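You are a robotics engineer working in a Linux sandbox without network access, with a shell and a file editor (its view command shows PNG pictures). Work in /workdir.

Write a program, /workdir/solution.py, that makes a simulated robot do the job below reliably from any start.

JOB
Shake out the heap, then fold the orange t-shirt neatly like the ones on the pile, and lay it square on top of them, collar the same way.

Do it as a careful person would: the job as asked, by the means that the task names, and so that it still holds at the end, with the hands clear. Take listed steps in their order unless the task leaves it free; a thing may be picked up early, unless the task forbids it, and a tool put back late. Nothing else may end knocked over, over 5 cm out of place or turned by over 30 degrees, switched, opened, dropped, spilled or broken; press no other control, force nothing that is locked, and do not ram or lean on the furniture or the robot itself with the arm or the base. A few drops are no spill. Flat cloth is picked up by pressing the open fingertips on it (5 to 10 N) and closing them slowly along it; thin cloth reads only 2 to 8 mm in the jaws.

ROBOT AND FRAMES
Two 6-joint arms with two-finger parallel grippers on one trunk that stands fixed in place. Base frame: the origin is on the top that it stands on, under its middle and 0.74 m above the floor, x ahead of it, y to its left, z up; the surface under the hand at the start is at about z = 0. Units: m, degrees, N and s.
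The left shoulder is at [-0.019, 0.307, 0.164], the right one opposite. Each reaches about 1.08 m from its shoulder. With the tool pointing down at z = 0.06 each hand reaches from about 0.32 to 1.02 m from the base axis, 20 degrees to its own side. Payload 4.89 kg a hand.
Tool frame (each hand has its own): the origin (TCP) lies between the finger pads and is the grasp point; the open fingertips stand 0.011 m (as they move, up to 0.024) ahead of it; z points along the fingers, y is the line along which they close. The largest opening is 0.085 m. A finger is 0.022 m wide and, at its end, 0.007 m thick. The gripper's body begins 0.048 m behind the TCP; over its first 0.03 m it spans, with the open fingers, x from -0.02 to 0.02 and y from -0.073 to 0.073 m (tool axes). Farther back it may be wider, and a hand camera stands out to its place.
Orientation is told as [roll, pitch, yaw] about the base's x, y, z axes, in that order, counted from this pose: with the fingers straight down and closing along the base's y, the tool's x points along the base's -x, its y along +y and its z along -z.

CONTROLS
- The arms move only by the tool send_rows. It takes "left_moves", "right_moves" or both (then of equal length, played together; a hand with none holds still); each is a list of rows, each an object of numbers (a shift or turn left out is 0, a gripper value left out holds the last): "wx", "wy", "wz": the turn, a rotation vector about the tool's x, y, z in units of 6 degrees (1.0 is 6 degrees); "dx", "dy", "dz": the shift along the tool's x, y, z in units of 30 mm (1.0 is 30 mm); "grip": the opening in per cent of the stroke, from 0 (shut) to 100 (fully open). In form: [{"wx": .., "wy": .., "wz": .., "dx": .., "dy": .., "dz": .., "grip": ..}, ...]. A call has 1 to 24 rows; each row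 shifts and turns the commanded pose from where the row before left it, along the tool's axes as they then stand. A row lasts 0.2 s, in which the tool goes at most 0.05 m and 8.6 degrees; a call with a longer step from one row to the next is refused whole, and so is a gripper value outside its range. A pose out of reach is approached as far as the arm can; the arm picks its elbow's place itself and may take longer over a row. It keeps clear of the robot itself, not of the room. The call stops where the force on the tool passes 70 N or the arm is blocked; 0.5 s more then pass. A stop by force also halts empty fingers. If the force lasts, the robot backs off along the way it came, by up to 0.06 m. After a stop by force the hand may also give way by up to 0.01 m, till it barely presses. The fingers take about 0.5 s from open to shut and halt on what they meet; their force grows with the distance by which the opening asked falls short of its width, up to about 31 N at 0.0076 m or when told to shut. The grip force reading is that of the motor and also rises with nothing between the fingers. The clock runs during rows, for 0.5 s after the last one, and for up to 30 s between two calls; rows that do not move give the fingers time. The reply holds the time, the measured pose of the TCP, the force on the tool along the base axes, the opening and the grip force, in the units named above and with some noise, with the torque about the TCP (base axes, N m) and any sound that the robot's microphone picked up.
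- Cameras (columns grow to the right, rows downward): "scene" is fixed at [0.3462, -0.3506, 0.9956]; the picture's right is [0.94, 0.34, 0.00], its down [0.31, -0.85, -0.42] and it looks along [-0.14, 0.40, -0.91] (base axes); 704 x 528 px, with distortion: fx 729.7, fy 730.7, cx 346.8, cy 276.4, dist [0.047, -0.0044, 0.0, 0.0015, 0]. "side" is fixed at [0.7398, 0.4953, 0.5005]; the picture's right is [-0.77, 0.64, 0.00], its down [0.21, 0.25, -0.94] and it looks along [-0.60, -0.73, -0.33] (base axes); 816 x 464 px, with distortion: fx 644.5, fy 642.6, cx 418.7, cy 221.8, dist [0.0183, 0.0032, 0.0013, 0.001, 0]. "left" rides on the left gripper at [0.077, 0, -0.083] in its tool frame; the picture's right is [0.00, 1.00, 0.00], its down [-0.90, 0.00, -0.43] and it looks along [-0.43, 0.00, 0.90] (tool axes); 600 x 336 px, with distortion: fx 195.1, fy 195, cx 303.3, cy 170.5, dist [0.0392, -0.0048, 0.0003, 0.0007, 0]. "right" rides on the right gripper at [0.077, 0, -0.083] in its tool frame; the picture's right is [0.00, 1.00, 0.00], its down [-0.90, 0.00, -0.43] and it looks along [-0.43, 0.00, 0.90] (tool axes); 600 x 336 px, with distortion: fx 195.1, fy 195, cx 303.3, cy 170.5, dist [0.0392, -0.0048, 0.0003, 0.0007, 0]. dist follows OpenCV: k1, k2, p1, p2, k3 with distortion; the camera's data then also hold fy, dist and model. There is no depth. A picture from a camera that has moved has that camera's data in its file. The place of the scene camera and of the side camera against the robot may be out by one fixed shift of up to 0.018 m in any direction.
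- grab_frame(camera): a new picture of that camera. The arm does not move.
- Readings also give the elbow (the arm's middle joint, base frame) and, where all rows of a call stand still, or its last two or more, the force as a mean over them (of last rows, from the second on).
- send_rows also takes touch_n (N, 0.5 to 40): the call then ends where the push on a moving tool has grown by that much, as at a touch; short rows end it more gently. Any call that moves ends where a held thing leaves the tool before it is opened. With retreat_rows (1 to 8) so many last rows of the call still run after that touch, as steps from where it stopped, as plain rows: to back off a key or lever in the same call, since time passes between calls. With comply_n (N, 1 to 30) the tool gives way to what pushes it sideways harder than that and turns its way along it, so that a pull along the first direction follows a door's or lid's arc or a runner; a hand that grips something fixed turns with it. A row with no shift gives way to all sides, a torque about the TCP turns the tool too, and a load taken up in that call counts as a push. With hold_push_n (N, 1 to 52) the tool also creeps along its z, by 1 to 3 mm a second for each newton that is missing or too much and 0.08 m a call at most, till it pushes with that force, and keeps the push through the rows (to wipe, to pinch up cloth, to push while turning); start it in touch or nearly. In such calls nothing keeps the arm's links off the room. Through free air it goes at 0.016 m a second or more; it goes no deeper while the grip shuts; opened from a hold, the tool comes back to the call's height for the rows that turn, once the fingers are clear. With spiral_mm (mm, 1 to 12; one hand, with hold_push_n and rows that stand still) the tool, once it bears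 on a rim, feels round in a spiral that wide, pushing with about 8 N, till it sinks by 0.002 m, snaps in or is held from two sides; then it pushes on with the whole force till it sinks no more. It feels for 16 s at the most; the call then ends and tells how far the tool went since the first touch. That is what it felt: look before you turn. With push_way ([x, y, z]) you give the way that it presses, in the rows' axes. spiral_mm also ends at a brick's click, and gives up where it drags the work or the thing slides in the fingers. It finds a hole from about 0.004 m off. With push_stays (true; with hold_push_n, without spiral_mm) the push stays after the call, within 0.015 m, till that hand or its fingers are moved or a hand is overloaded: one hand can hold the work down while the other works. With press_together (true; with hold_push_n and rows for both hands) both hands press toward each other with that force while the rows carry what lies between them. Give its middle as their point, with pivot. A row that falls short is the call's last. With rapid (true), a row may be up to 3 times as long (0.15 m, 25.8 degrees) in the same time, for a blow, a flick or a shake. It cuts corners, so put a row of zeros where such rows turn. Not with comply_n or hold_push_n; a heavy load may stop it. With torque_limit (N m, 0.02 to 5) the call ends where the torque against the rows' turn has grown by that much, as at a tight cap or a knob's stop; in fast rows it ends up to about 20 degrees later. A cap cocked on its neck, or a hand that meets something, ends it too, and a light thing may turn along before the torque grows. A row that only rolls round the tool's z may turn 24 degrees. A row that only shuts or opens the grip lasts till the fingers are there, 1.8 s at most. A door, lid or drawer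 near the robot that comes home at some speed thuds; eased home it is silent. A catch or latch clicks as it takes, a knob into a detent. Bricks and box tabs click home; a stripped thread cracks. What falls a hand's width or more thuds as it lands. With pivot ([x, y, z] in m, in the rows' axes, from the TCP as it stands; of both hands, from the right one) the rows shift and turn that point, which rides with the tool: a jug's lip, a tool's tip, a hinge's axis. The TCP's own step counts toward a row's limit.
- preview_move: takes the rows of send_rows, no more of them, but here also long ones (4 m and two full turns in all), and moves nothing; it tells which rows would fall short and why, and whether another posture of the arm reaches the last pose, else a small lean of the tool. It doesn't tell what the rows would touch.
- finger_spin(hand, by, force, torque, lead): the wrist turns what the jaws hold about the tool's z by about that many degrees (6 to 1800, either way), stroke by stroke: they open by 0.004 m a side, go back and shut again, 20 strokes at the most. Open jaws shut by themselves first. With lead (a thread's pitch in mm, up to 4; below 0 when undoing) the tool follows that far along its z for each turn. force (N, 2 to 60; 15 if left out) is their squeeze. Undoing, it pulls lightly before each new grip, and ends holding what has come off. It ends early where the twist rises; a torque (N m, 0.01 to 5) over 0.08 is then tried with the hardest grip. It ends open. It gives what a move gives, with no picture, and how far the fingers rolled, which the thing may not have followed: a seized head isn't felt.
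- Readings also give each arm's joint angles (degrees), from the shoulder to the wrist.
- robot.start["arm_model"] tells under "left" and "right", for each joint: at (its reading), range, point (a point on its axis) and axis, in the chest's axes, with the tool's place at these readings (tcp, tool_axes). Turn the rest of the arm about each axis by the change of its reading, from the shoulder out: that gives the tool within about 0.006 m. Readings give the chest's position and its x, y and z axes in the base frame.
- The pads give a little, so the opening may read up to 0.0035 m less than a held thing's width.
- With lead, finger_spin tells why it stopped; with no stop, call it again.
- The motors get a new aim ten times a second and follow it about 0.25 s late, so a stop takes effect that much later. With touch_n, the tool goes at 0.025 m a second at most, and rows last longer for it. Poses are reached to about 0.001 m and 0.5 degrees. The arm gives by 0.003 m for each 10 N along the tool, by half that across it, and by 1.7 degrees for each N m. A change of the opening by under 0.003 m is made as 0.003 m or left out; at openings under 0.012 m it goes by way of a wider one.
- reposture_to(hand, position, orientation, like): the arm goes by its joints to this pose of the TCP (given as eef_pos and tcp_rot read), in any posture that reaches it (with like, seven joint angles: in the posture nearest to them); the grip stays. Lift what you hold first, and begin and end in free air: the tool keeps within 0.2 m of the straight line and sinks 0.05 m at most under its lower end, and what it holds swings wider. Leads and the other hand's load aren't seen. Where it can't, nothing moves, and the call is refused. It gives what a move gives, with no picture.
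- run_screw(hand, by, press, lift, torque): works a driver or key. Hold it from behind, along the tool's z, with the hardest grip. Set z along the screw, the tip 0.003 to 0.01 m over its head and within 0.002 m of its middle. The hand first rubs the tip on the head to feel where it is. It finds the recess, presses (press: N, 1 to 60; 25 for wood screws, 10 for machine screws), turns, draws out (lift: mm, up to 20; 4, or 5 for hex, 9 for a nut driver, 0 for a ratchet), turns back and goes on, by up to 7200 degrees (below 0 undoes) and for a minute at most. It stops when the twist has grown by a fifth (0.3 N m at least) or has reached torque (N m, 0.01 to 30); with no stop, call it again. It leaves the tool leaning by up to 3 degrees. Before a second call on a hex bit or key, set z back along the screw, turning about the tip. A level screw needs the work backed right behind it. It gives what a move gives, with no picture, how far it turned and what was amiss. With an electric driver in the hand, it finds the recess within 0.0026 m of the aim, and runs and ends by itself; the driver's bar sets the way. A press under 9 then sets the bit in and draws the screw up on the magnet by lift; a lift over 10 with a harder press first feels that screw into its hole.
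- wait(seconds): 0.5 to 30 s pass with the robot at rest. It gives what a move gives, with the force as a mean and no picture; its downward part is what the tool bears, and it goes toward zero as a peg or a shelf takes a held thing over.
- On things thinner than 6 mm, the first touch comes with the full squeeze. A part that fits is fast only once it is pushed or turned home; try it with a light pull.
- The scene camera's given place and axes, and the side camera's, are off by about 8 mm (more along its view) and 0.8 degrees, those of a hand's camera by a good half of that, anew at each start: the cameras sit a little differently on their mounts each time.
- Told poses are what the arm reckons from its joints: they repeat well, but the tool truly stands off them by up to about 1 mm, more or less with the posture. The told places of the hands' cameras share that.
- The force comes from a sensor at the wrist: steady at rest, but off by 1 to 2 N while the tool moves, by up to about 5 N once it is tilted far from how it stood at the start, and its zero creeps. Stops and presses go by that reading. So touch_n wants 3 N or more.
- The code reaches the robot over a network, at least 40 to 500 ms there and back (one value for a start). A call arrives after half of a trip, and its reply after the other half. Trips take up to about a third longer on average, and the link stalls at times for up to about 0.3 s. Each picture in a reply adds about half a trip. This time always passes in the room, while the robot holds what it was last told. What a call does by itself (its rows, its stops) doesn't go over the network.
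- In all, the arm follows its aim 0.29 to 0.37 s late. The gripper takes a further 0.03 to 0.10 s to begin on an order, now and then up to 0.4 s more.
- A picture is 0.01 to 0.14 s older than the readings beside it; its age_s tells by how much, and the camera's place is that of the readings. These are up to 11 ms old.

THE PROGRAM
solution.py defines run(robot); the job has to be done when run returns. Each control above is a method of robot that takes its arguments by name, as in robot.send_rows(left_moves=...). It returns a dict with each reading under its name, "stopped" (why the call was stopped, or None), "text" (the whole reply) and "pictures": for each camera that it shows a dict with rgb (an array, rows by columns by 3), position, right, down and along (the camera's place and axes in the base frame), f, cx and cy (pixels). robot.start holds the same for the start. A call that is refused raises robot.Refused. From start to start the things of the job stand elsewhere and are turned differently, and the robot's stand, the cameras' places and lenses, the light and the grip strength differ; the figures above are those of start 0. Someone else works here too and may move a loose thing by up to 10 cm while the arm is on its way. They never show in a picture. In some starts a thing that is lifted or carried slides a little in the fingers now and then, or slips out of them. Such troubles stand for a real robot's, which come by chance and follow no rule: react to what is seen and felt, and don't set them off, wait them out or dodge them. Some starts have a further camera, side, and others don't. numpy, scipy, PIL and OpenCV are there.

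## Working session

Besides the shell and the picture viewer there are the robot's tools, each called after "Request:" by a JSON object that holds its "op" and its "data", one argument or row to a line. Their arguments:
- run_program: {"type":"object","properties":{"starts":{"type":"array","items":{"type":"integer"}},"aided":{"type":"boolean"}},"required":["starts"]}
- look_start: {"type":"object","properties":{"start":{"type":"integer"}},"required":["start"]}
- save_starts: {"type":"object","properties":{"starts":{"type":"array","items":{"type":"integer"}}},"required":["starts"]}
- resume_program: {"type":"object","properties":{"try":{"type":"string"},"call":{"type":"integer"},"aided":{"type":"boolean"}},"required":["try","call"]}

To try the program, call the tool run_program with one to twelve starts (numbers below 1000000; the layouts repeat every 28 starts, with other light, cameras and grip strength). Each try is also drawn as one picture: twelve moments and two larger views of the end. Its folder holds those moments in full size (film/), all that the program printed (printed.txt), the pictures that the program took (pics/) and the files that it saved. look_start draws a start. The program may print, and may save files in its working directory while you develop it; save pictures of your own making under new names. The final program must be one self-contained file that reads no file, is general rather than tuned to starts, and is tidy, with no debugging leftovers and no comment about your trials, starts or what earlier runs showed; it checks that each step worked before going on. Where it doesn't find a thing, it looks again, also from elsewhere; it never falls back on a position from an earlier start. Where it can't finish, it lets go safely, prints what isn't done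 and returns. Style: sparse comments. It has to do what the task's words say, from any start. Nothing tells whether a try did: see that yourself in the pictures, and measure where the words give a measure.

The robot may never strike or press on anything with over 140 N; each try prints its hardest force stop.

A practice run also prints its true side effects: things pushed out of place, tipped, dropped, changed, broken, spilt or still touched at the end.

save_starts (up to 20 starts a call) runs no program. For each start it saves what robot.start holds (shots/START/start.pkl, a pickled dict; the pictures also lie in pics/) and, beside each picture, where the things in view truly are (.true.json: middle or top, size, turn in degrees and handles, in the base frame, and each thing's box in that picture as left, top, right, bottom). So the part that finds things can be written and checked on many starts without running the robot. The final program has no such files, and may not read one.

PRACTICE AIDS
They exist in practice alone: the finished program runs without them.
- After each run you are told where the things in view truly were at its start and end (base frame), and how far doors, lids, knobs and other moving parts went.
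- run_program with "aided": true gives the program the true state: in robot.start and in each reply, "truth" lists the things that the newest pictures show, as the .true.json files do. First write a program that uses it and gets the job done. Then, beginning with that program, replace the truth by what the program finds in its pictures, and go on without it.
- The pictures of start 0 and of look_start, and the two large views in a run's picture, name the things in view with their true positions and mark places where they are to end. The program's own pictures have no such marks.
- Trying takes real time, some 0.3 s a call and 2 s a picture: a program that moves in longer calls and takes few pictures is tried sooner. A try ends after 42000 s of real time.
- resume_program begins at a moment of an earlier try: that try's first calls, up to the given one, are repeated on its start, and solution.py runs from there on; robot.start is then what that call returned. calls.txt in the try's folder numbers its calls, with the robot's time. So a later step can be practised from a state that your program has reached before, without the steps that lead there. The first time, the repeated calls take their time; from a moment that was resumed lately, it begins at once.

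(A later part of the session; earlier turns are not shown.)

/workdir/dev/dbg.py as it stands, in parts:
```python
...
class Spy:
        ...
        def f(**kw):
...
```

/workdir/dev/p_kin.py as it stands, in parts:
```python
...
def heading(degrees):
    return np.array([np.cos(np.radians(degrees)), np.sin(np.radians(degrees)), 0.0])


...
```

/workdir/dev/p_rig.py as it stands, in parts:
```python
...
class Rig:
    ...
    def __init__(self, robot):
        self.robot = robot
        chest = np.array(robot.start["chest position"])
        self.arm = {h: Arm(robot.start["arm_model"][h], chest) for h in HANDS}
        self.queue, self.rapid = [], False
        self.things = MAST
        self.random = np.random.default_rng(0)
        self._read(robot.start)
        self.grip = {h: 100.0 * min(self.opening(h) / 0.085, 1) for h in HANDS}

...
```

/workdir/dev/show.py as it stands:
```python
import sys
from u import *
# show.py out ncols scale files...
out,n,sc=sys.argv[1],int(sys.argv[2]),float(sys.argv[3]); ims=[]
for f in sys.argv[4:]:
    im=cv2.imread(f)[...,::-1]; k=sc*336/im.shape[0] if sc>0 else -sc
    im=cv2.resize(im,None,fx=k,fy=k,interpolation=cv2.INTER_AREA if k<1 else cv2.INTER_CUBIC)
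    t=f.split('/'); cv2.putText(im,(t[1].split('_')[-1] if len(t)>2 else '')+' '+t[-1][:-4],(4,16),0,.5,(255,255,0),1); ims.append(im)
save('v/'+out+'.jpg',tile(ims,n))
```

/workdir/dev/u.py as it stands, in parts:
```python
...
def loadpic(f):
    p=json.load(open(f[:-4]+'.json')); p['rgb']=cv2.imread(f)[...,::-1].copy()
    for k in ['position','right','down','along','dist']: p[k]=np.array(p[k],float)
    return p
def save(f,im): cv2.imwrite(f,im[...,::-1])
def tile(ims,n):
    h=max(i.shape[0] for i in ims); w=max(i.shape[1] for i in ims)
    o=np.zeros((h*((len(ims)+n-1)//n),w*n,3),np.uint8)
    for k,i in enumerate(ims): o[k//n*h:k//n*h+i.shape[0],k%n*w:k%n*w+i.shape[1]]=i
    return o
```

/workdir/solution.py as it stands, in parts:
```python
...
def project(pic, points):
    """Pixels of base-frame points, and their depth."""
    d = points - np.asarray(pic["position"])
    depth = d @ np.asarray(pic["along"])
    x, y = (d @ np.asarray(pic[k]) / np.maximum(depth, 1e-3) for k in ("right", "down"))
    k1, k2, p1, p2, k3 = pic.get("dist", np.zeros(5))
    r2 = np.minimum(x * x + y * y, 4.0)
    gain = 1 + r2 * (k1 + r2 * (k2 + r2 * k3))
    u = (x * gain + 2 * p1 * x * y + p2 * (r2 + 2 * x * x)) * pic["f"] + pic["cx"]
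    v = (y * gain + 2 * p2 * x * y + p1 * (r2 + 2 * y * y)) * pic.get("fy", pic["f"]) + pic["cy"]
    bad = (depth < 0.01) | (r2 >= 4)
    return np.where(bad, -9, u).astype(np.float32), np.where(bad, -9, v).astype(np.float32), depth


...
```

```bash
cd /workdir; cat > dev/idx.py <<'EOF'
import glob,re,ast,numpy as np
from u import loadpic
def index(run,s):
    """list of (call, cam, file, truth5, left, right)"""
    d=f'runs/{run}_start{s}'; L=open(d+'/printed.txt').read().split('\n')
    fs=[f for f in sorted(glob.glob(d+'/pics/*.png')) if not f.split('/')[-1].startswith('000')]
    out=[]; k=0; pos=None
    for i,l in enumerate(L):
        m=re.search(r'\|l (\S+) (\S+) (\S+) .*\|r (\S+) (\S+) (\S+) ',l)
        if m: pos=np.array(m.groups(),float).reshape(2,3)
        m=re.match(r'\s*(\d+) grab_frame (\w+)',l)
        if m:
            T=None
            mm=re.match(r'\s+T (\[\[.*\]\]) (\[.*\]) open',L[i+1])
            if mm: T=np.array(ast.literal_eval(mm.group(1))+[ast.literal_eval(mm.group(2))])
            if k<len(fs) and fs[k].endswith(m.group(2)+'.png'):
                out.append((int(m.group(1)),m.group(2),fs[k],T,pos)); k+=1
    return out
if __name__=='__main__':
    import sys
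    for s in sys.argv[2].split(','):
        print(s,[(c,cam[0],f.split('/')[-1][:3]) for c,cam,f,T,p in index(sys.argv[1],s) if cam in('left','right')])
EOF
python3 dev/idx.py 006 1,2,5,6,7,8,9,11,16,22,24,26; cat shots/1/pics/000_scene.true.json | head -60; ls runs/006_start1/pics/*.true.json 2>/dev/null | head
```

```text
1 [(2, 'l', '002'), (3, 'r', '003'), (9, 'r', '013'), (22, 'l', '030'), (24, 'l', '033'), (25, 'r', '034'), (30, 'r', '041'), (46, 'l', '062'), (48, 'l', '064'), (49, 'r', '066'), (54, 'l', '072'), (61, 'l', '081'), (63, 'l', '083'), (64, 'r', '085'), (67, 'l', '088'), (68, 'r', '089'), (73, 'l', '095'), (82, 'l', '106'), (91, 'l', '118'), (98, 'l', '126'), (105, 'r', '134')]
2 [(2, 'l', '002'), (3, 'r', '003'), (9, 'r', '013'), (21, 'l', '028'), (23, 'l', '030'), (24, 'r', '031'), (29, 'r', '038'), (45, 'l', '058'), (47, 'l', '060'), (48, 'r', '061'), (53, 'l', '068'), (60, 'l', '077'), (62, 'l', '079'), (63, 'r', '080'), (66, 'l', '084'), (67, 'r', '085'), (72, 'l', '091'), (81, 'l', '102')]
5 [(2, 'l', '002'), (3, 'r', '003'), (8, 'l', '012'), (16, 'r', '023'), (28, 'l', '038'), (30, 'l', '040'), (31, 'r', '041'), (36, 'l', '048'), (43, 'l', '057'), (45, 'l', '060'), (46, 'r', '061'), (49, 'l', '064'), (50, 'r', '065'), (55, 'l', '071'), (64, 'l', '082'), (73, 'l', '093'), (80, 'l', '102'), (87, 'r', '111')]
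6 [(2, 'l', '002'), (3, 'r', '003'), (9, 'r', '013'), (20, 'l', '026'), (22, 'l', '029'), (23, 'r', '030'), (28, 'r', '036'), (41, 'l', '052'), (43, 'l', '054'), (44, 'r', '055'), (49, 'l', '062'), (56, 'l', '071'), (58, 'l', '073'), (59, 'r', '074'), (62, 'l', '078'), (63, 'r', '079'), (68, 'l', '085'), (77, 'l', '097'), (86, 'l', '107'), (93, 'l', '116'), (100, 'r', '124')]
7 [(2, 'l', '002'), (3, 'r', '003'), (8, 'l', '012'), (16, 'r', '023'), (27, 'l', '036'), (29, 'l', '039'), (30, 'r', '040'), (35, 'r', '046'), (48, 'l', '063'), (50, 'l', '065'), (51, 'r', '066'), (56, 'l', '072'), (63, 'l', '081'), (65, 'l', '084'), (66, 'r', '085'), (69, 'l', '088'), (70, 'r', '089'), (75, 'l', '095'), (84, 'l', '106'), (93, 'l', '118'), (100, 'l', '126'), (107, 'r', '134')]
8 [(2, 'l', '002'), (3, 'r', '003'), (9, 'r', '013'), (20, 'l', '026'), (22, 'l', '029'), (23, 'r', '030'), (28, 'r', '036'), (45, 'l', '058'), (47, 'l', '060'), (48, 'r', '061'), (53, 'l', '068'), (60, 'l', '077'), (62, 'l', '080'), (63, 'r', '081'), (66, 'l', '084'), (67, 'r', '085'), (72, 'l', '091'), (81, 'l', '102'), (90, 'l', '113'), (97, 'l', '122'), (104, 'r', '130')]
9 [(2, 'l', '002'), (3, 'r', '003'), (8, 'l', '011'), (16, 'r', '022'), (28, 'l', '037'), (30, 'l', '039'), (31, 'r', '040'), (36, 'r', '046'), (54, 'l', '069'), (56, 'l', '071'), (57, 'r', '072'), (62, 'l', '078'), (69, 'l', '087'), (71, 'l', '089'), (72, 'r', '090'), (75, 'l', '094'), (76, 'r', '095'), (81, 'l', '101'), (90, 'l', '111'), (99, 'l', '122'), (106, 'l', '130'), (113, 'r', '138')]
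11 [(2, 'l', '002'), (3, 'r', '003'), (9, 'r', '013'), (20, 'l', '026'), (22, 'l', '029'), (23, 'r', '030'), (28, 'r', '036'), (44, 'l', '056'), (46, 'l', '058'), (47, 'r', '059'), (52, 'l', '066'), (59, 'l', '075'), (61, 'l', '077'), (62, 'r', '078'), (65, 'l', '082'), (66, 'r', '083'), (71, 'l', '089'), (80, 'l', '100'), (89, 'l', '110'), (96, 'l', '119'), (103, 'r', '127')]
16 [(2, 'l', '002'), (3, 'r', '003'), (8, 'l', '011'), (16, 'r', '022'), (28, 'l', '037'), (30, 'l', '039'), (31, 'r', '040'), (36, 'r', '047'), (52, 'l', '067'), (54, 'l', '069'), (55, 'r', '070'), (60, 'l', '077'), (67, 'l', '085'), (69, 'l', '088'), (70, 'r', '089'), (73, 'l', '092'), (74, 'r', '093'), (79, 'l', '099'), (88, 'l', '110'), (97, 'l', '120'), (104, 'l', '129'), (111, 'r', '137')]
22 [(2, 'l', '002'), (3, 'r', '003'), (9, 'r', '013'), (20, 'l', '026'), (22, 'l', '029'), (23, 'r', '030'), (28, 'r', '036'), (45, 'l', '057'), (47, 'l', '059'), (48, 'r', '060'), (53, 'l', '067'), (60, 'l', '076'), (62, 'l', '079'), (63, 'r', '080'), (66, 'l', '083'), (67, 'r', '084'), (72, 'l', '090')]
24 [(2, 'l', '002'), (3, 'r', '003'), (9, 'r', '013'), (20, 'l', '027'), (22, 'l', '029'), (23, 'r', '030'), (28, 'r', '036'), (45, 'l', '057'), (47, 'l', '060'), (48, 'r', '061'), (53, 'l', '067'), (60, 'l', '076'), (62, 'l', '078'), (63, 'r', '079'), (66, 'l', '083'), (67, 'r', '084'), (72, 'l', '090'), (81, 'l', '101'), (90, 'l', '113'), (97, 'l', '121'), (104, 'r', '129')]
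26 [(2, 'l', '002'), (3, 'r', '003'), (8, 'l', '012'), (17, 'r', '024'), (28, 'l', '039'), (30, 'l', '041'), (31, 'r', '043'), (36, 'r', '049'), (53, 'l', '070'), (55, 'l', '073'), (56, 'r', '074'), (61, 'l', '080'), (68, 'l', '089'), (70, 'l', '092'), (71, 'r', '093'), (74, 'l', '096'), (75, 'r', '097'), (80, 'l', '103'), (89, 'l', '114')]
{"time_s": 0.0, "things": [{"name": "orange t-shirt", "centre": [0.22, -0.123, 0.044], "corners": [[0.092, -0.15, 0.01], [0.228, -0.221, 0.062], [0.334, -0.109, 0.003], [0.164, 0.026, 0.007]], "top_z": 0.144, "own_corners": [[0.28, -0.051, 0.004], [0.225, -0.144, 0.002], [0.188, 0.022, 0.012], [0.311, -0.116, 0.001]], "lies_open": 0.12, "neck": [0.12, -0.178, 0.005], "box": [318, 261, 414, 379]}, {"name": "folded orange t-shirt", "centre": [0.548, -0.406, 0.029], "size": [0.286, 0.372, 0.02], "yaw": -34.0, "tilt": 0, "foot_top_z": [0.02, 0.039], "box": [268, 69, 430, 194]}, {"name": "folded orange t-shirt", "centre": [0.541, -0.397, 0.009], "size": [0.286, 0.372, 0.02], "yaw": -37.0, "tilt": 0, "foot_top_z": [-0.004, 0.022], "box": [281, 79, 430, 198]}]}
```

```bash
cd /workdir; python3 dev/show.py a 3 1 runs/006_start{1,2,5,6,22,26}/pics/003_right.png runs/006_start{1,2,5,6,22,26}/pics/002_left.png
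```

```text
(no output)
```

View /workdir/v/a.jpg

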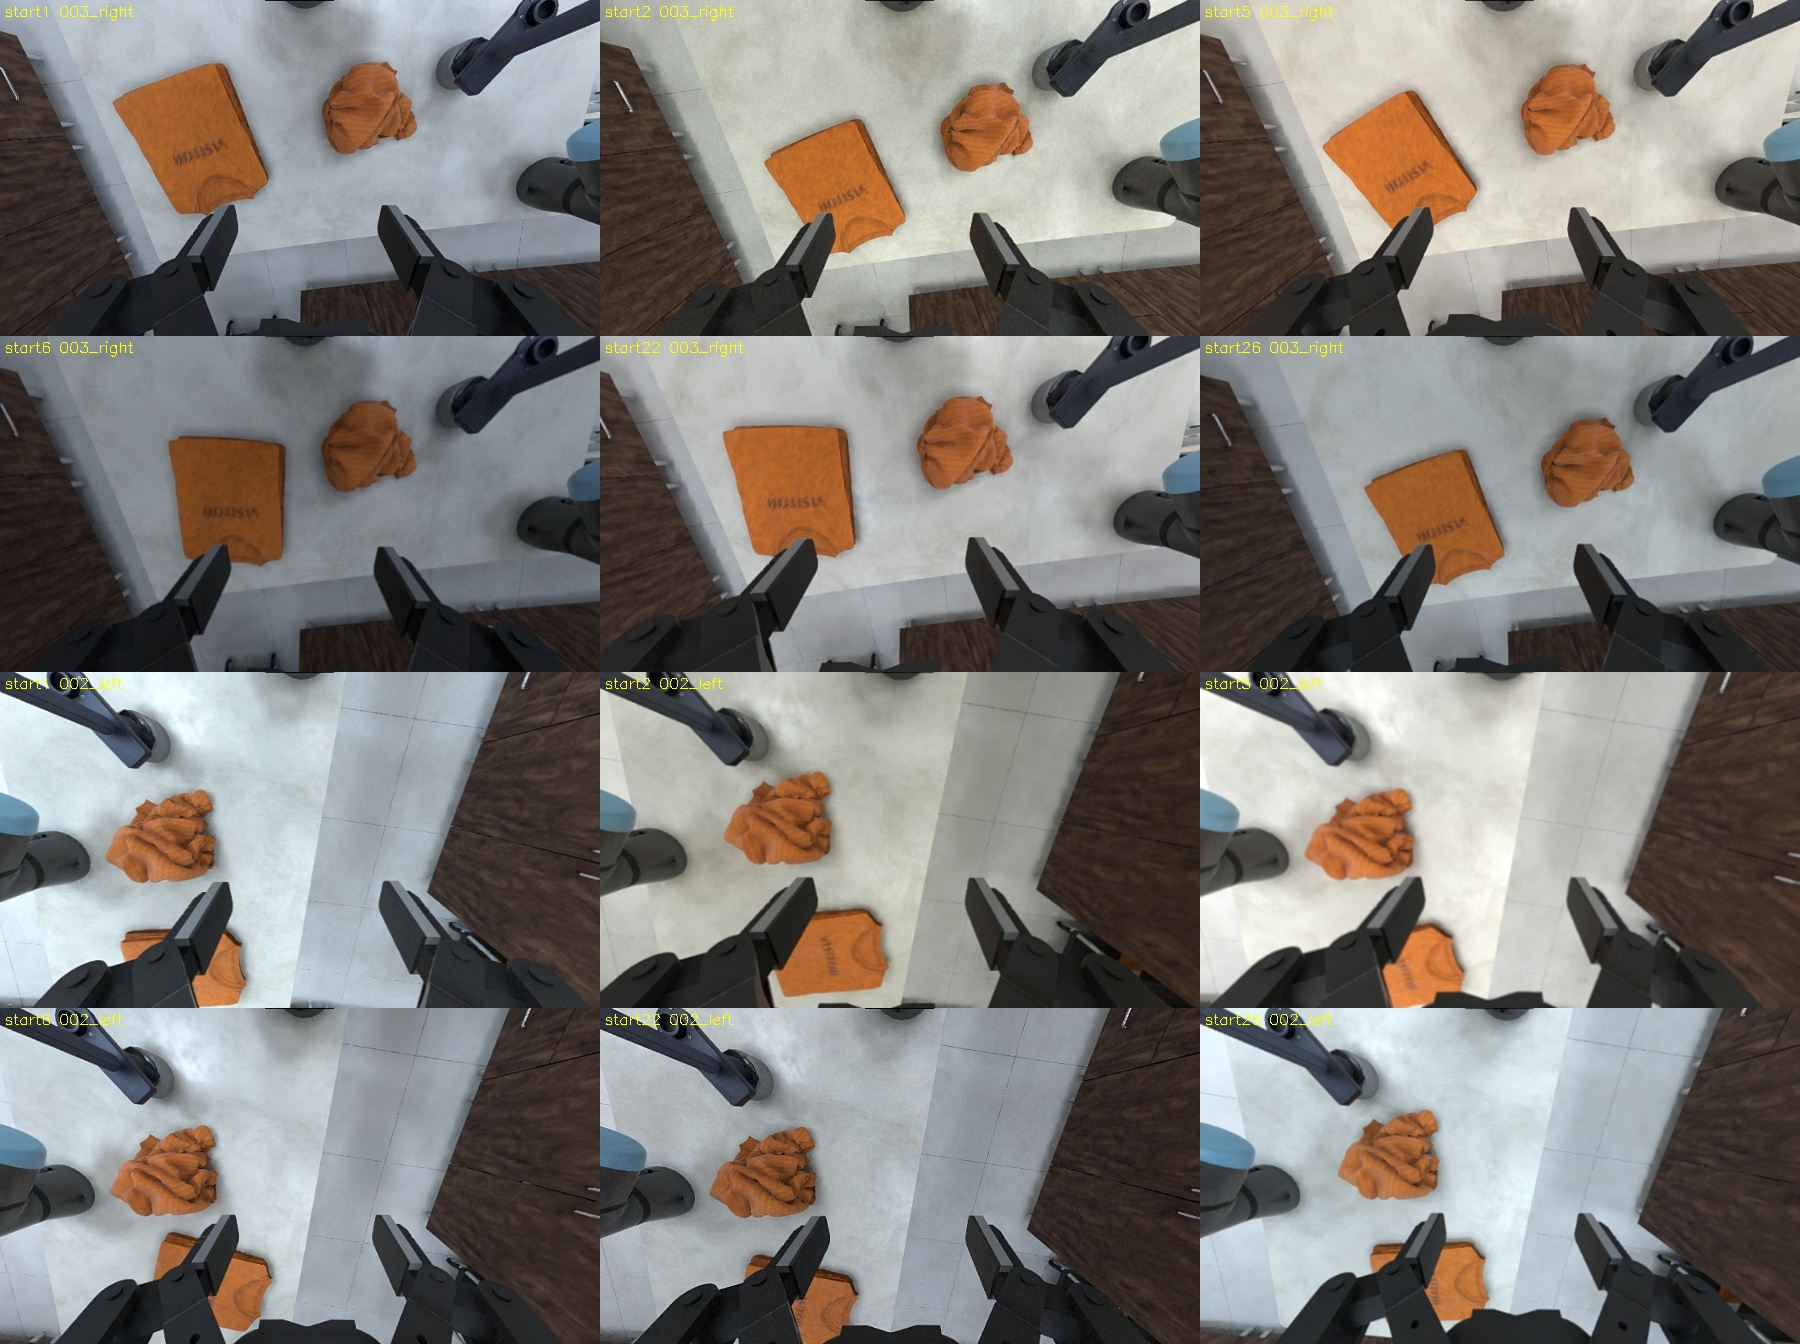

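```bash
cd /workdir; cat > dev/lay.py <<'EOF'
import json,numpy as np
for i in range(28):
    T=json.load(open(f'shots/{i}/pics/000_scene.true.json'))['things']
    import glob
    names={}
    for f in glob.glob(f'shots/{i}/pics/*.true.json'):
        for t in json.load(open(f))['things']:
            names[(t['name'][:6],round(t['centre'][2],2))]=t
    h=[t for k,t in names.items() if k[0]=='orange']; p=sorted([t for k,t in names.items() if k[0]=='folded'],key=lambda t:-t['centre'][2])
    uv=lambda c:np.round([(c[0]-c[1])/2**.5,(c[0]+c[1])/2**.5],3)
    print(i,'heap',h and h[0]['centre'][:2],'tip',h and h[0]['own_corners'][2][:2],'pile',[(t['centre'],list(uv(t['centre'])),t['yaw']+90) for t in p][:2],len(glob.glob(f'shots/{i}/pics/*side.png')))
EOF
python3 dev/lay.py | sed 's/np.float64//g'
```

```text
0 heap [0.22, -0.123] tip [0.188, 0.022] pile [([0.578, -0.368, 0.029], [(0.669), (0.148)], 41.0), ([0.583, -0.366, 0.009], [(0.671), (0.153)], 38.0)] 1
1 heap [0.22, -0.123] tip [0.188, 0.022] pile [([0.548, -0.406, 0.029], [(0.675), (0.1)], 56.0), ([0.541, -0.397, 0.009], [(0.663), (0.102)], 53.0)] 1
2 heap [0.22, -0.052] tip [0.188, 0.093] pile [([0.589, -0.248, 0.029], [(0.592), (0.241)], 60.0), ([0.585, -0.243, 0.009], [(0.585), (0.242)], 58.0)] 1
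3 heap [0.22, -0.052] tip [0.188, 0.093] pile [([0.565, -0.341, 0.029], [(0.641), (0.158)], 45.0), ([0.567, -0.335, 0.009], [(0.638), (0.164)], 43.0)] 1
4 heap [0.194, 0.149] tip [0.048, 0.117] pile [([0.441, 0.491, 0.029], [(-0.035), (0.659)], 157.0), ([0.442, 0.491, 0.009], [(-0.035), (0.66)], 154.0)] 1
5 heap [0.22, -0.123] tip [0.188, 0.022] pile [([0.593, -0.359, 0.029], [(0.673), (0.165)], 67.0), ([0.594, -0.361, 0.009], [(0.675), (0.165)], 65.0)] 1
6 heap [0.22, -0.123] tip [0.188, 0.022] pile [([0.549, -0.305, 0.029], [(0.604), (0.173)], 35.0), ([0.55, -0.301, 0.009], [(0.602), (0.176)], 33.0)] 1
7 heap [0.22, -0.123] tip [0.188, 0.022] pile [([0.61, -0.35, 0.029], [(0.679), (0.184)], 47.0), ([0.61, -0.343, 0.009], [(0.674), (0.189)], 44.0)] 1
8 heap [0.22, -0.123] tip [0.188, 0.022] pile [([0.588, -0.411, 0.029], [(0.706), (0.125)], 48.0), ([0.586, -0.403, 0.009], [(0.699), (0.129)], 46.0)] 1
9 heap [0.22, -0.123] tip [0.188, 0.022] pile [([0.601, -0.354, 0.029], [(0.675), (0.175)], 42.0), ([0.606, -0.351, 0.009], [(0.677), (0.18)], 39.0)] 1
10 heap [0.22, -0.052] tip [0.188, 0.093] pile [([0.55, -0.34, 0.029], [(0.629), (0.148)], 43.0), ([0.552, -0.336, 0.009], [(0.628), (0.153)], 41.0)] 1
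11 heap [0.22, -0.123] tip [0.188, 0.022] pile [([0.558, -0.395, 0.029], [(0.674), (0.115)], 46.0), ([0.559, -0.388, 0.009], [(0.67), (0.121)], 43.0)] 1
12 heap [0.22, -0.123] tip [0.188, 0.022] pile [([0.548, -0.371, 0.029], [(0.65), (0.125)], 67.0), ([0.548, -0.373, 0.009], [(0.651), (0.124)], 65.0)] 1
13 heap [0.22, -0.123] tip [0.188, 0.022] pile [([0.559, -0.296, 0.029], [(0.605), (0.186)], 54.0), ([0.552, -0.285, 0.009], [(0.592), (0.189)], 51.0)] 1
14 heap [0.22, -0.123] tip [0.188, 0.022] pile [([0.576, -0.345, 0.029], [(0.651), (0.163)], 55.0), ([0.569, -0.335, 0.009], [(0.639), (0.165)], 52.0)] 1
15 heap [0.22, -0.052] tip [0.188, 0.093] pile [([0.573, -0.236, 0.029], [(0.572), (0.238)], 38.0), ([0.576, -0.233, 0.009], [(0.572), (0.243)], 35.0)] 1
16 heap [0.22, -0.123] tip [0.188, 0.022] pile [([0.607, -0.373, 0.029], [(0.693), (0.165)], 56.0), ([0.601, -0.364, 0.009], [(0.682), (0.168)], 54.0)] 1
17 heap [0.22, -0.123] tip [0.188, 0.022] pile [([0.555, -0.355, 0.029], [(0.643), (0.141)], 64.0), ([0.553, -0.354, 0.009], [(0.641), (0.141)], 62.0)] 1
18 heap [0.22, -0.123] tip [0.188, 0.022] pile [([0.587, -0.366, 0.029], [(0.674), (0.156)], 66.0), ([0.587, -0.367, 0.009], [(0.675), (0.156)], 64.0)] 1
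19 heap [0.22, -0.123] tip [0.188, 0.022] pile [([0.571, -0.303, 0.029], [(0.618), (0.19)], 48.0), ([0.569, -0.296, 0.009], [(0.612), (0.193)], 45.0)] 1
20 heap [0.22, -0.123] tip [0.188, 0.022] pile [([0.58, -0.344, 0.029], [(0.653), (0.167)], 58.0), ([0.574, -0.336, 0.009], [(0.643), (0.168)], 55.0)] 1
21 heap [0.22, -0.123] tip [0.188, 0.022] pile [([0.559, -0.315, 0.029], [(0.618), (0.173)], 56.0), ([0.552, -0.306, 0.009], [(0.607), (0.174)], 53.0)] 1
22 heap [0.22, -0.123] tip [0.188, 0.022] pile [([0.575, -0.382, 0.029], [(0.677), (0.136)], 39.0), ([0.579, -0.379, 0.009], [(0.677), (0.141)], 36.0)] 1
23 heap [0.22, -0.123] tip [0.188, 0.022] pile [([0.574, -0.291, 0.029], [(0.612), (0.2)], 40.0), ([0.579, -0.289, 0.009], [(0.614), (0.205)], 38.0)] 1
24 heap [0.22, -0.123] tip [0.188, 0.022] pile [([0.577, -0.398, 0.029], [(0.689), (0.127)], 55.0), ([0.57, -0.388, 0.009], [(0.677), (0.129)], 53.0)] 1
25 heap [0.22, -0.123] tip [0.188, 0.022] pile [([0.521, -0.393, 0.029], [(0.646), (0.091)], 53.0), ([0.515, -0.383, 0.009], [(0.635), (0.093)], 50.0)] 1
26 heap [0.22, -0.052] tip [0.188, 0.093] pile [([0.578, -0.254, 0.029], [(0.588), (0.229)], 57.0), ([0.572, -0.246, 0.009], [(0.578), (0.231)], 55.0)] 1
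27 heap [0.22, -0.123] tip [0.188, 0.022] pile [([0.566, -0.374, 0.029], [(0.665), (0.136)], 44.0), ([0.568, -0.369, 0.009], [(0.663), (0.141)], 42.0)] 1
```

```bash
cd /workdir; cp dev/p_see.py dev/p_see_old.py; cat > dev/p_see.py <<'EOF'


# -------------------------------------------------------------------- vision

CELL = 0.003
GRID = np.stack(np.meshgrid(np.arange(-0.3, 1.1, CELL), np.arange(-0.9, 0.9, CELL), indexing="ij"), -1)


def sample(image, xy):
    """Interpolated values of a map at base-frame places."""
    index = (np.asarray(xy)[..., :2] - GRID[0, 0]) / CELL
    return ndimage.map_coordinates(np.asarray(image, np.float32), np.moveaxis(index, -1, 0), order=1)


def disc(radius):
    n = 2 * int(round(radius / CELL)) + 1
    return cv2.getStructuringElement(cv2.MORPH_ELLIPSE, (n, n))


def morph(mask, operation, radius):
    return cv2.morphologyEx(mask.astype(np.uint8), operation, disc(radius)) > 0


def smooth(image, sigma, weight=None):
    if weight is None:
        return cv2.GaussianBlur(image.astype(np.float32), (0, 0), sigma / CELL)
    return smooth(image * weight, sigma) / (smooth(weight, sigma) + 1e-4)


def patches(mask, least=0.004):
    """Connected parts of a map that cover at least that area, largest first."""
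    labels, _ = ndimage.label(mask)
    sizes = np.bincount(labels.ravel())[1:] * CELL ** 2
    return [labels == k + 1 for k in np.argsort(-sizes) if sizes[k] >= least]


def project(pic, points):
    """Pixels of base-frame points, and their depth."""
    d = points - np.asarray(pic["position"])
    depth = d @ np.asarray(pic["along"])
    x, y = (d @ np.asarray(pic[k]) / np.maximum(depth, 1e-3) for k in ("right", "down"))
    k1, k2, p1, p2, k3 = pic.get("dist", np.zeros(5))
    r2 = np.minimum(x * x + y * y, 4.0)
    gain = 1 + r2 * (k1 + r2 * (k2 + r2 * k3))
    u = (x * gain + 2 * p1 * x * y + p2 * (r2 + 2 * x * x)) * pic["f"] + pic["cx"]
    v = (y * gain + 2 * p2 * x * y + p1 * (r2 + 2 * y * y)) * pic.get("fy", pic["f"]) + pic["cy"]
    bad = (depth < 0.01) | (r2 >= 4)
    return np.where(bad, -9, u).astype(np.float32), np.where(bad, -9, v).astype(np.float32), depth


def shadow(pic, bodies):
    """The pixels that these capsules cover."""
    mask = np.zeros(pic["rgb"].shape[:2], np.uint8)
    for body in bodies:
        points = np.linspace(body[:3], body[3:6], 30)
        for u, v, depth, point in zip(*project(pic, points), points):
            if u != -9:
                slant = np.linalg.norm(point - pic["position"]) / depth
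                cv2.circle(mask, (int(u), int(v)), int(min(pic["f"] * (body[6] + 0.006) * slant / depth, 300)), 1, -1)
    return mask > 0


class Chart:
    """A picture laid onto the level plane at height z: what is cloth, and what is seen at all."""

    def __init__(self, pic, z=0.004):
        rgb = pic["rgb"].astype(np.float32)
        light = rgb.mean(2)
        pale = (np.abs(rgb[..., 0] - rgb[..., 2]) < 0.25 * light) & (light > 60)
        pale &= light >= np.percentile(light[pale], 50) if pale.any() else True
        rgb *= 180 / (np.median(rgb[pale], 0) if pale.sum() > 500 else 180)
        rgb = np.dstack([rgb, ~shadow(pic, pic.get("bodies", []))]).astype(np.float32)
        u, v, _ = project(pic, np.dstack([GRID, np.full(GRID.shape[:2], z)]))
        red, green, blue, free = np.moveaxis(cv2.remap(rgb, u, v, cv2.INTER_LINEAR), -1, 0)
        self.pic, self.z, self.red, self.light = pic, z, red, (red + green + blue) / 3
        self.warm = (red - blue) / (red + blue + 40)
        self.cloth = morph((self.warm > 0.25) & (red > 60), cv2.MORPH_OPEN, 0.003)
        self.cloth = morph(self.cloth, cv2.MORPH_CLOSE, 0.006)
        dark = morph((self.light < 85) & (self.warm < 0.15), cv2.MORPH_OPEN, 0.006)
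        self.seen = (free > 0.99) & ~morph(dark, cv2.MORPH_DILATE, 0.009)
        self.bare = self.seen & ~self.cloth


def table_edge(charts):
    """The table's edge ahead of the robot: its outward direction and its distance."""
    slopes = []
    for chart in charts:
        clear = morph(chart.bare, cv2.MORPH_ERODE, 0.012)
        slopes.append(([g * clear for g in np.gradient(smooth(np.log(chart.light + 10), 0.004))], clear))
    near = (np.linalg.norm(GRID, axis=2) < 0.85) & (GRID[..., 0] > 0.05)
    best = (0.0, None, None)
    for angle in np.arange(-80, 80.1, 0.5):
        normal = heading(angle)
        bins = np.clip((GRID[near] @ normal[:2] / CELL).round().astype(int), 0, None)
        steps = []
        for (gx, gy), clear in slopes:
            step = np.clip(-(gx[near] * normal[0] + gy[near] * normal[1]), -0.015, 0.015)
            step = np.bincount(bins, step, 300) / (np.bincount(bins, clear[near], 300) + 60)
            steps.append(ndimage.gaussian_filter1d(step, 1.0))
        score = np.sort(steps, 0)[-2] + 0.2 * np.mean(steps, 0)
        k = 90 + score[90:260].argmax()
        best = max(best, (score[k], normal, k * CELL), key=lambda b: b[0])
    return best
EOF
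cat > dev/t1.py <<'EOF'
import sys,time
from u import *
from idx import index
G={}; exec(open('dev/p_kin.py').read()+open('dev/p_rig.py').read()+open('dev/p_see.py').read(),G); globals().update({k:v for k,v in G.items() if k not in('project','__builtins__')})
def pretty(c):
    im=np.dstack([c.light]*3).clip(0,255).astype(np.uint8); im[c.cloth]=np.dstack([c.red,c.red*.5,c.red*0]).clip(0,255).astype(np.uint8)[c.cloth]; im[~c.seen]=im[~c.seen]//3+np.array([0,0,90],np.uint8)
    return np.ascontiguousarray(im[::-1,::-1])
def px(p): return (int(round(GRID.shape[1]-1-(p[1]+.9)/CELL)),int(round(GRID.shape[0]-1-(p[0]+.3)/CELL)))
if __name__=='__main__':
  ims=[]
  for s in [1,2,5,6,7,8,9,11,16,22,24,26]:
    I=index('006',s); t=time.time()
    cs=[Chart(loadpic(I[k][2]),0) for k in (0,1)]+[Chart(loadpic(f'runs/006_start{s}/pics/000_scene.png'),0)]
    t1=time.time(); r=table_edge(cs[:2]); print(s,r[0],np.degrees(np.arctan2(r[1][1],r[1][0])),r[2],t1-t,time.time()-t1)
    if s in(1,6,9,26): ims+=[pretty(c) for c in cs]
  save('v/a.jpg',tile(ims,3))
EOF
python3 dev/t1.py
```

```text
1 0.012785698691868568 45.0 0.447 0.1521894931793213 1.1443417072296143
2 0.013808399997810718 45.0 0.495 0.1173241138458252 1.1469686031341553
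5 0.013664217996631502 45.0 0.444 0.0904390811920166 1.1428279876708984
6 0.01262495980121454 44.5 0.456 0.09052658081054688 1.1309518814086914
7 0.012772116847655663 45.5 0.456 0.09495711326599121 1.1420907974243164
8 0.013263242061395238 45.0 0.45 0.0864877700805664 1.1390361785888672
9 0.013494848000675243 45.0 0.444 0.09139657020568848 1.1862201690673828
11 0.01311888761090796 45.0 0.447 0.10259222984313965 1.2507455348968506
16 0.01276935420521035 45.5 0.447 0.09544634819030762 1.2573270797729492
22 0.013566692101450872 45.5 0.444 0.0909876823425293 1.2229015827178955
24 0.012597475111475864 45.0 0.453 0.09843778610229492 1.2316584587097168
26 0.01386459960127846 45.5 0.498 0.08847856521606445 1.237199306488037
```

View /workdir/v/a.jpg

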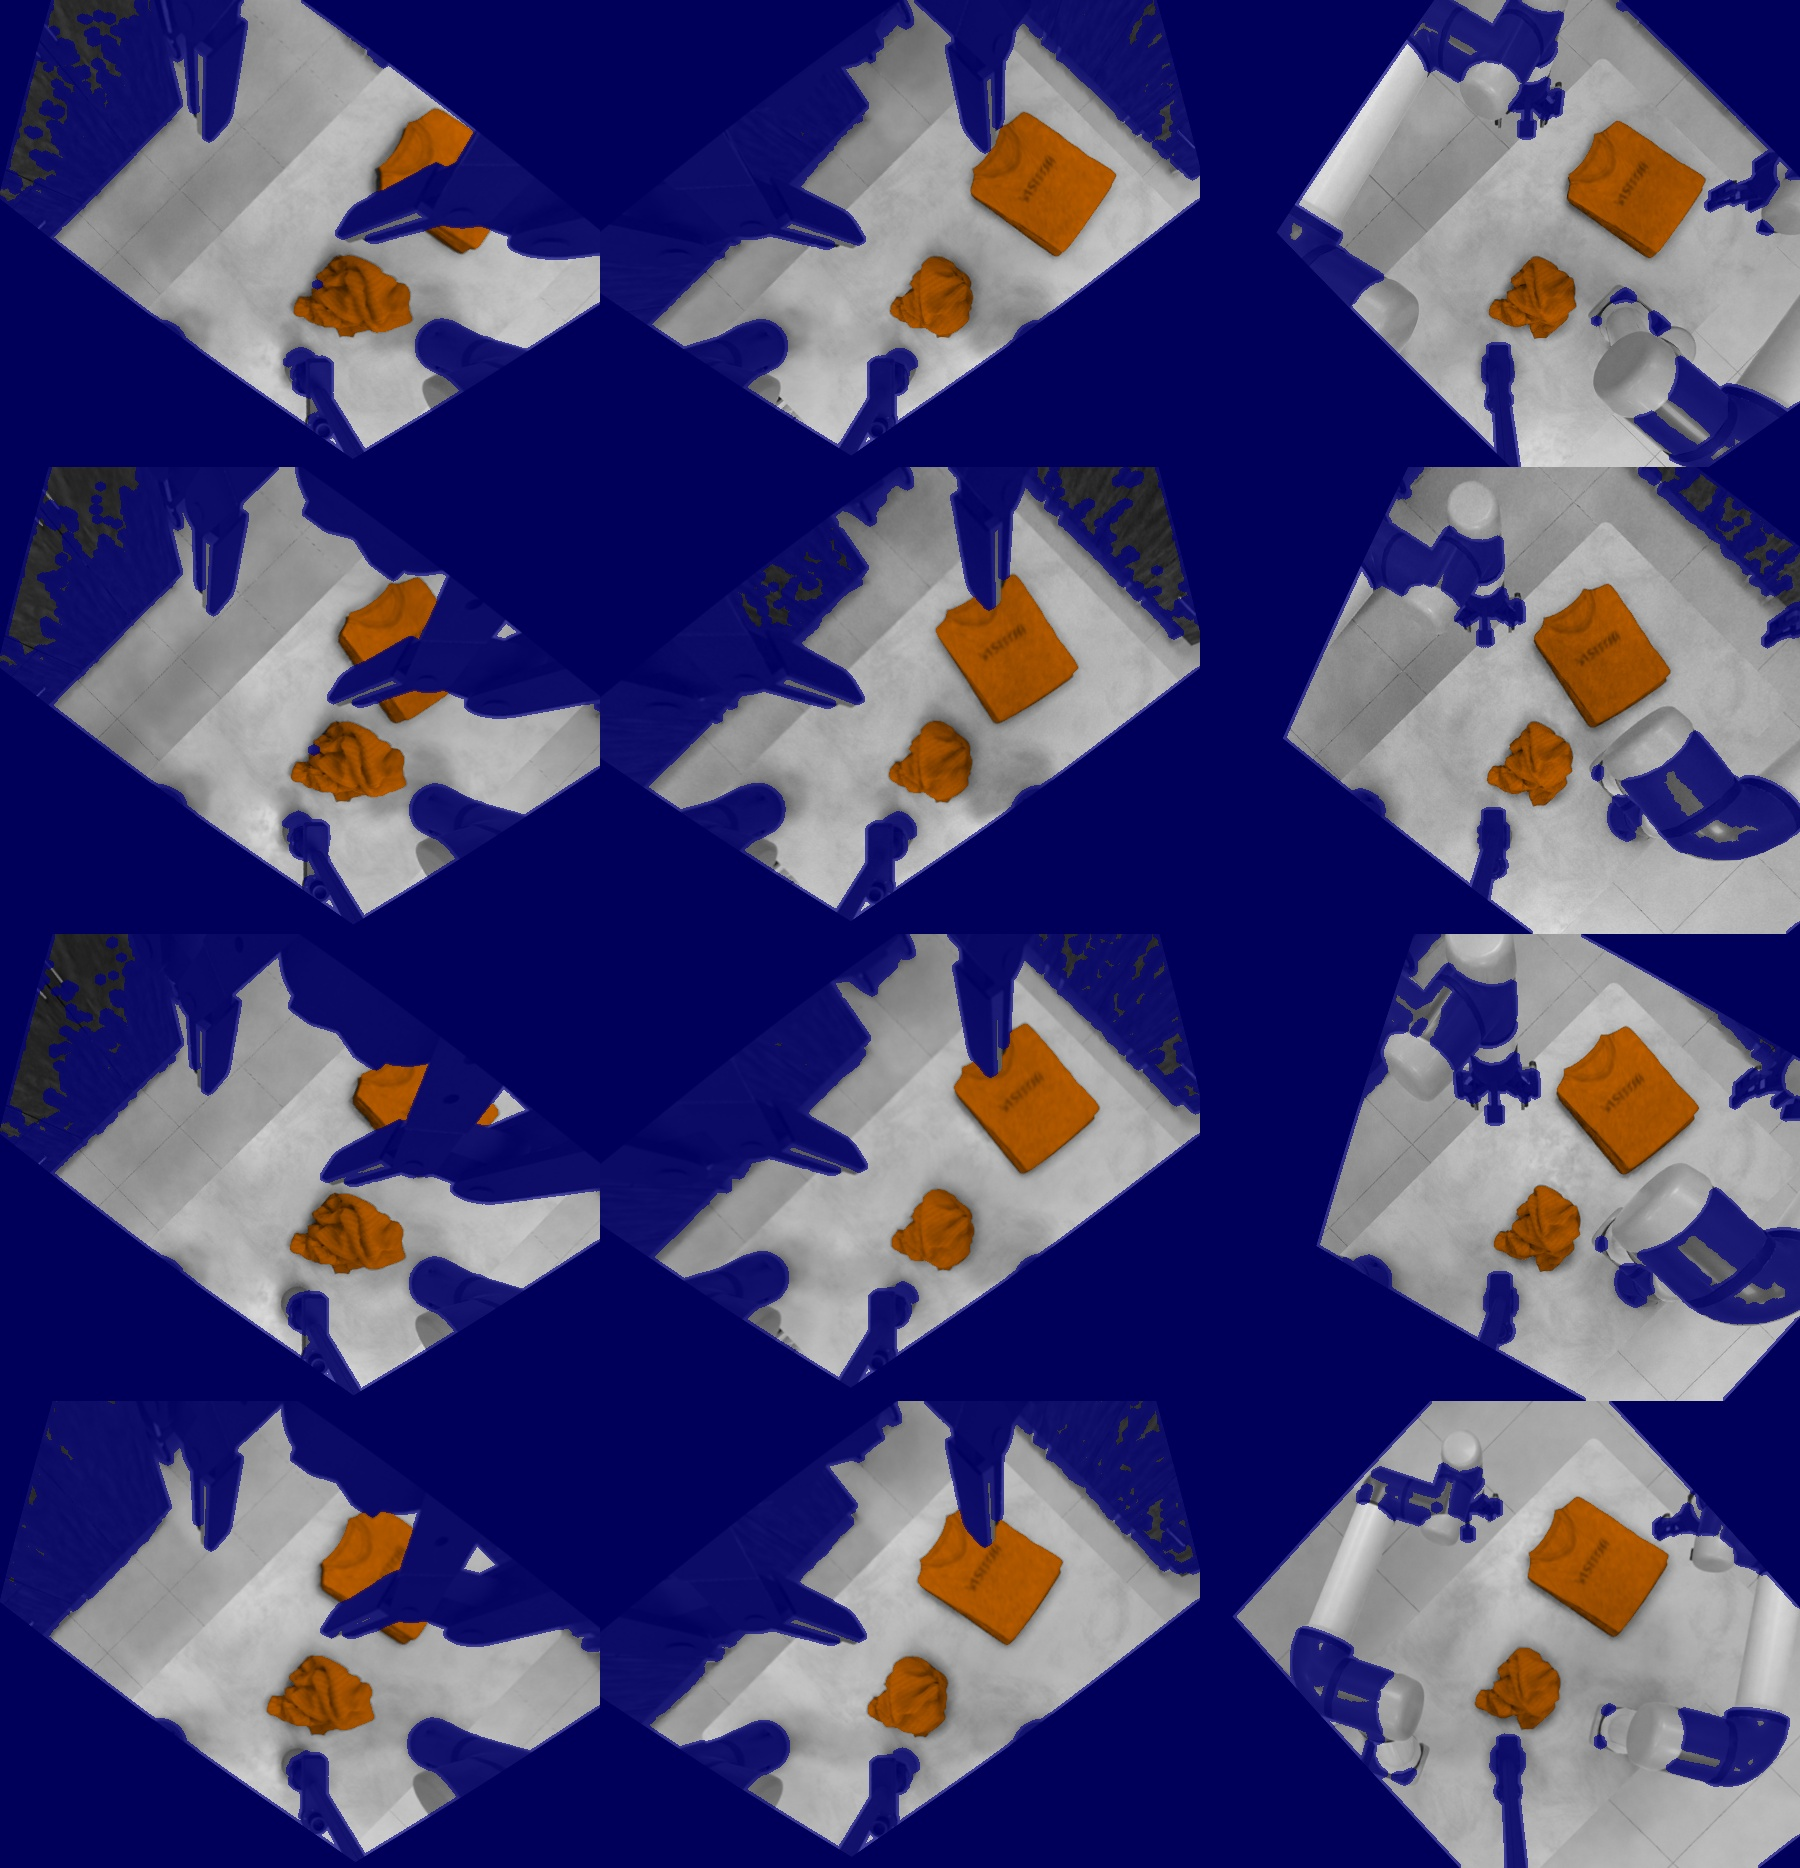

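```bash
cd /workdir; cat > dev/t2.py <<'EOF'
from t1 import *
ims=[]
def crop(im,c,r=.3):
    x,y=px(c); n=int(r/CELL); im=np.pad(im,((n,n),(n,n),(0,0))); return im[y:y+2*n,x:x+2*n]
for s,k in [(1,-3),(6,-3),(7,-4),(8,-3),(11,-3),(24,-4),(16,-3),(9,-3)]:
    I=[i for i in index('006',s) if i[1] in('left','right')]
    for f,c,z in ((I[1][2],(.57,-.36),.04),(I[k][2],(.36,0),.006),(I[-7][2],(.3,0),.004)):
        ch=Chart(loadpic(f),z)
        ref=smooth(ch.warm,.03,ch.cloth*1.); ink=(ref-ch.warm)*morph(ch.cloth,cv2.MORPH_ERODE,.006)
        a=pretty(ch); b=np.dstack([(ink*1200+40*ch.cloth).clip(0,255).astype(np.uint8)[::-1,::-1]]*3)
        ims+=[cv2.resize(crop(x,c),None,fx=1.5,fy=1.5) for x in(a,b)]
save('v/a.jpg',tile(ims[:36],6))
EOF
python3 dev/t2.py
```

```text
(no output)
```

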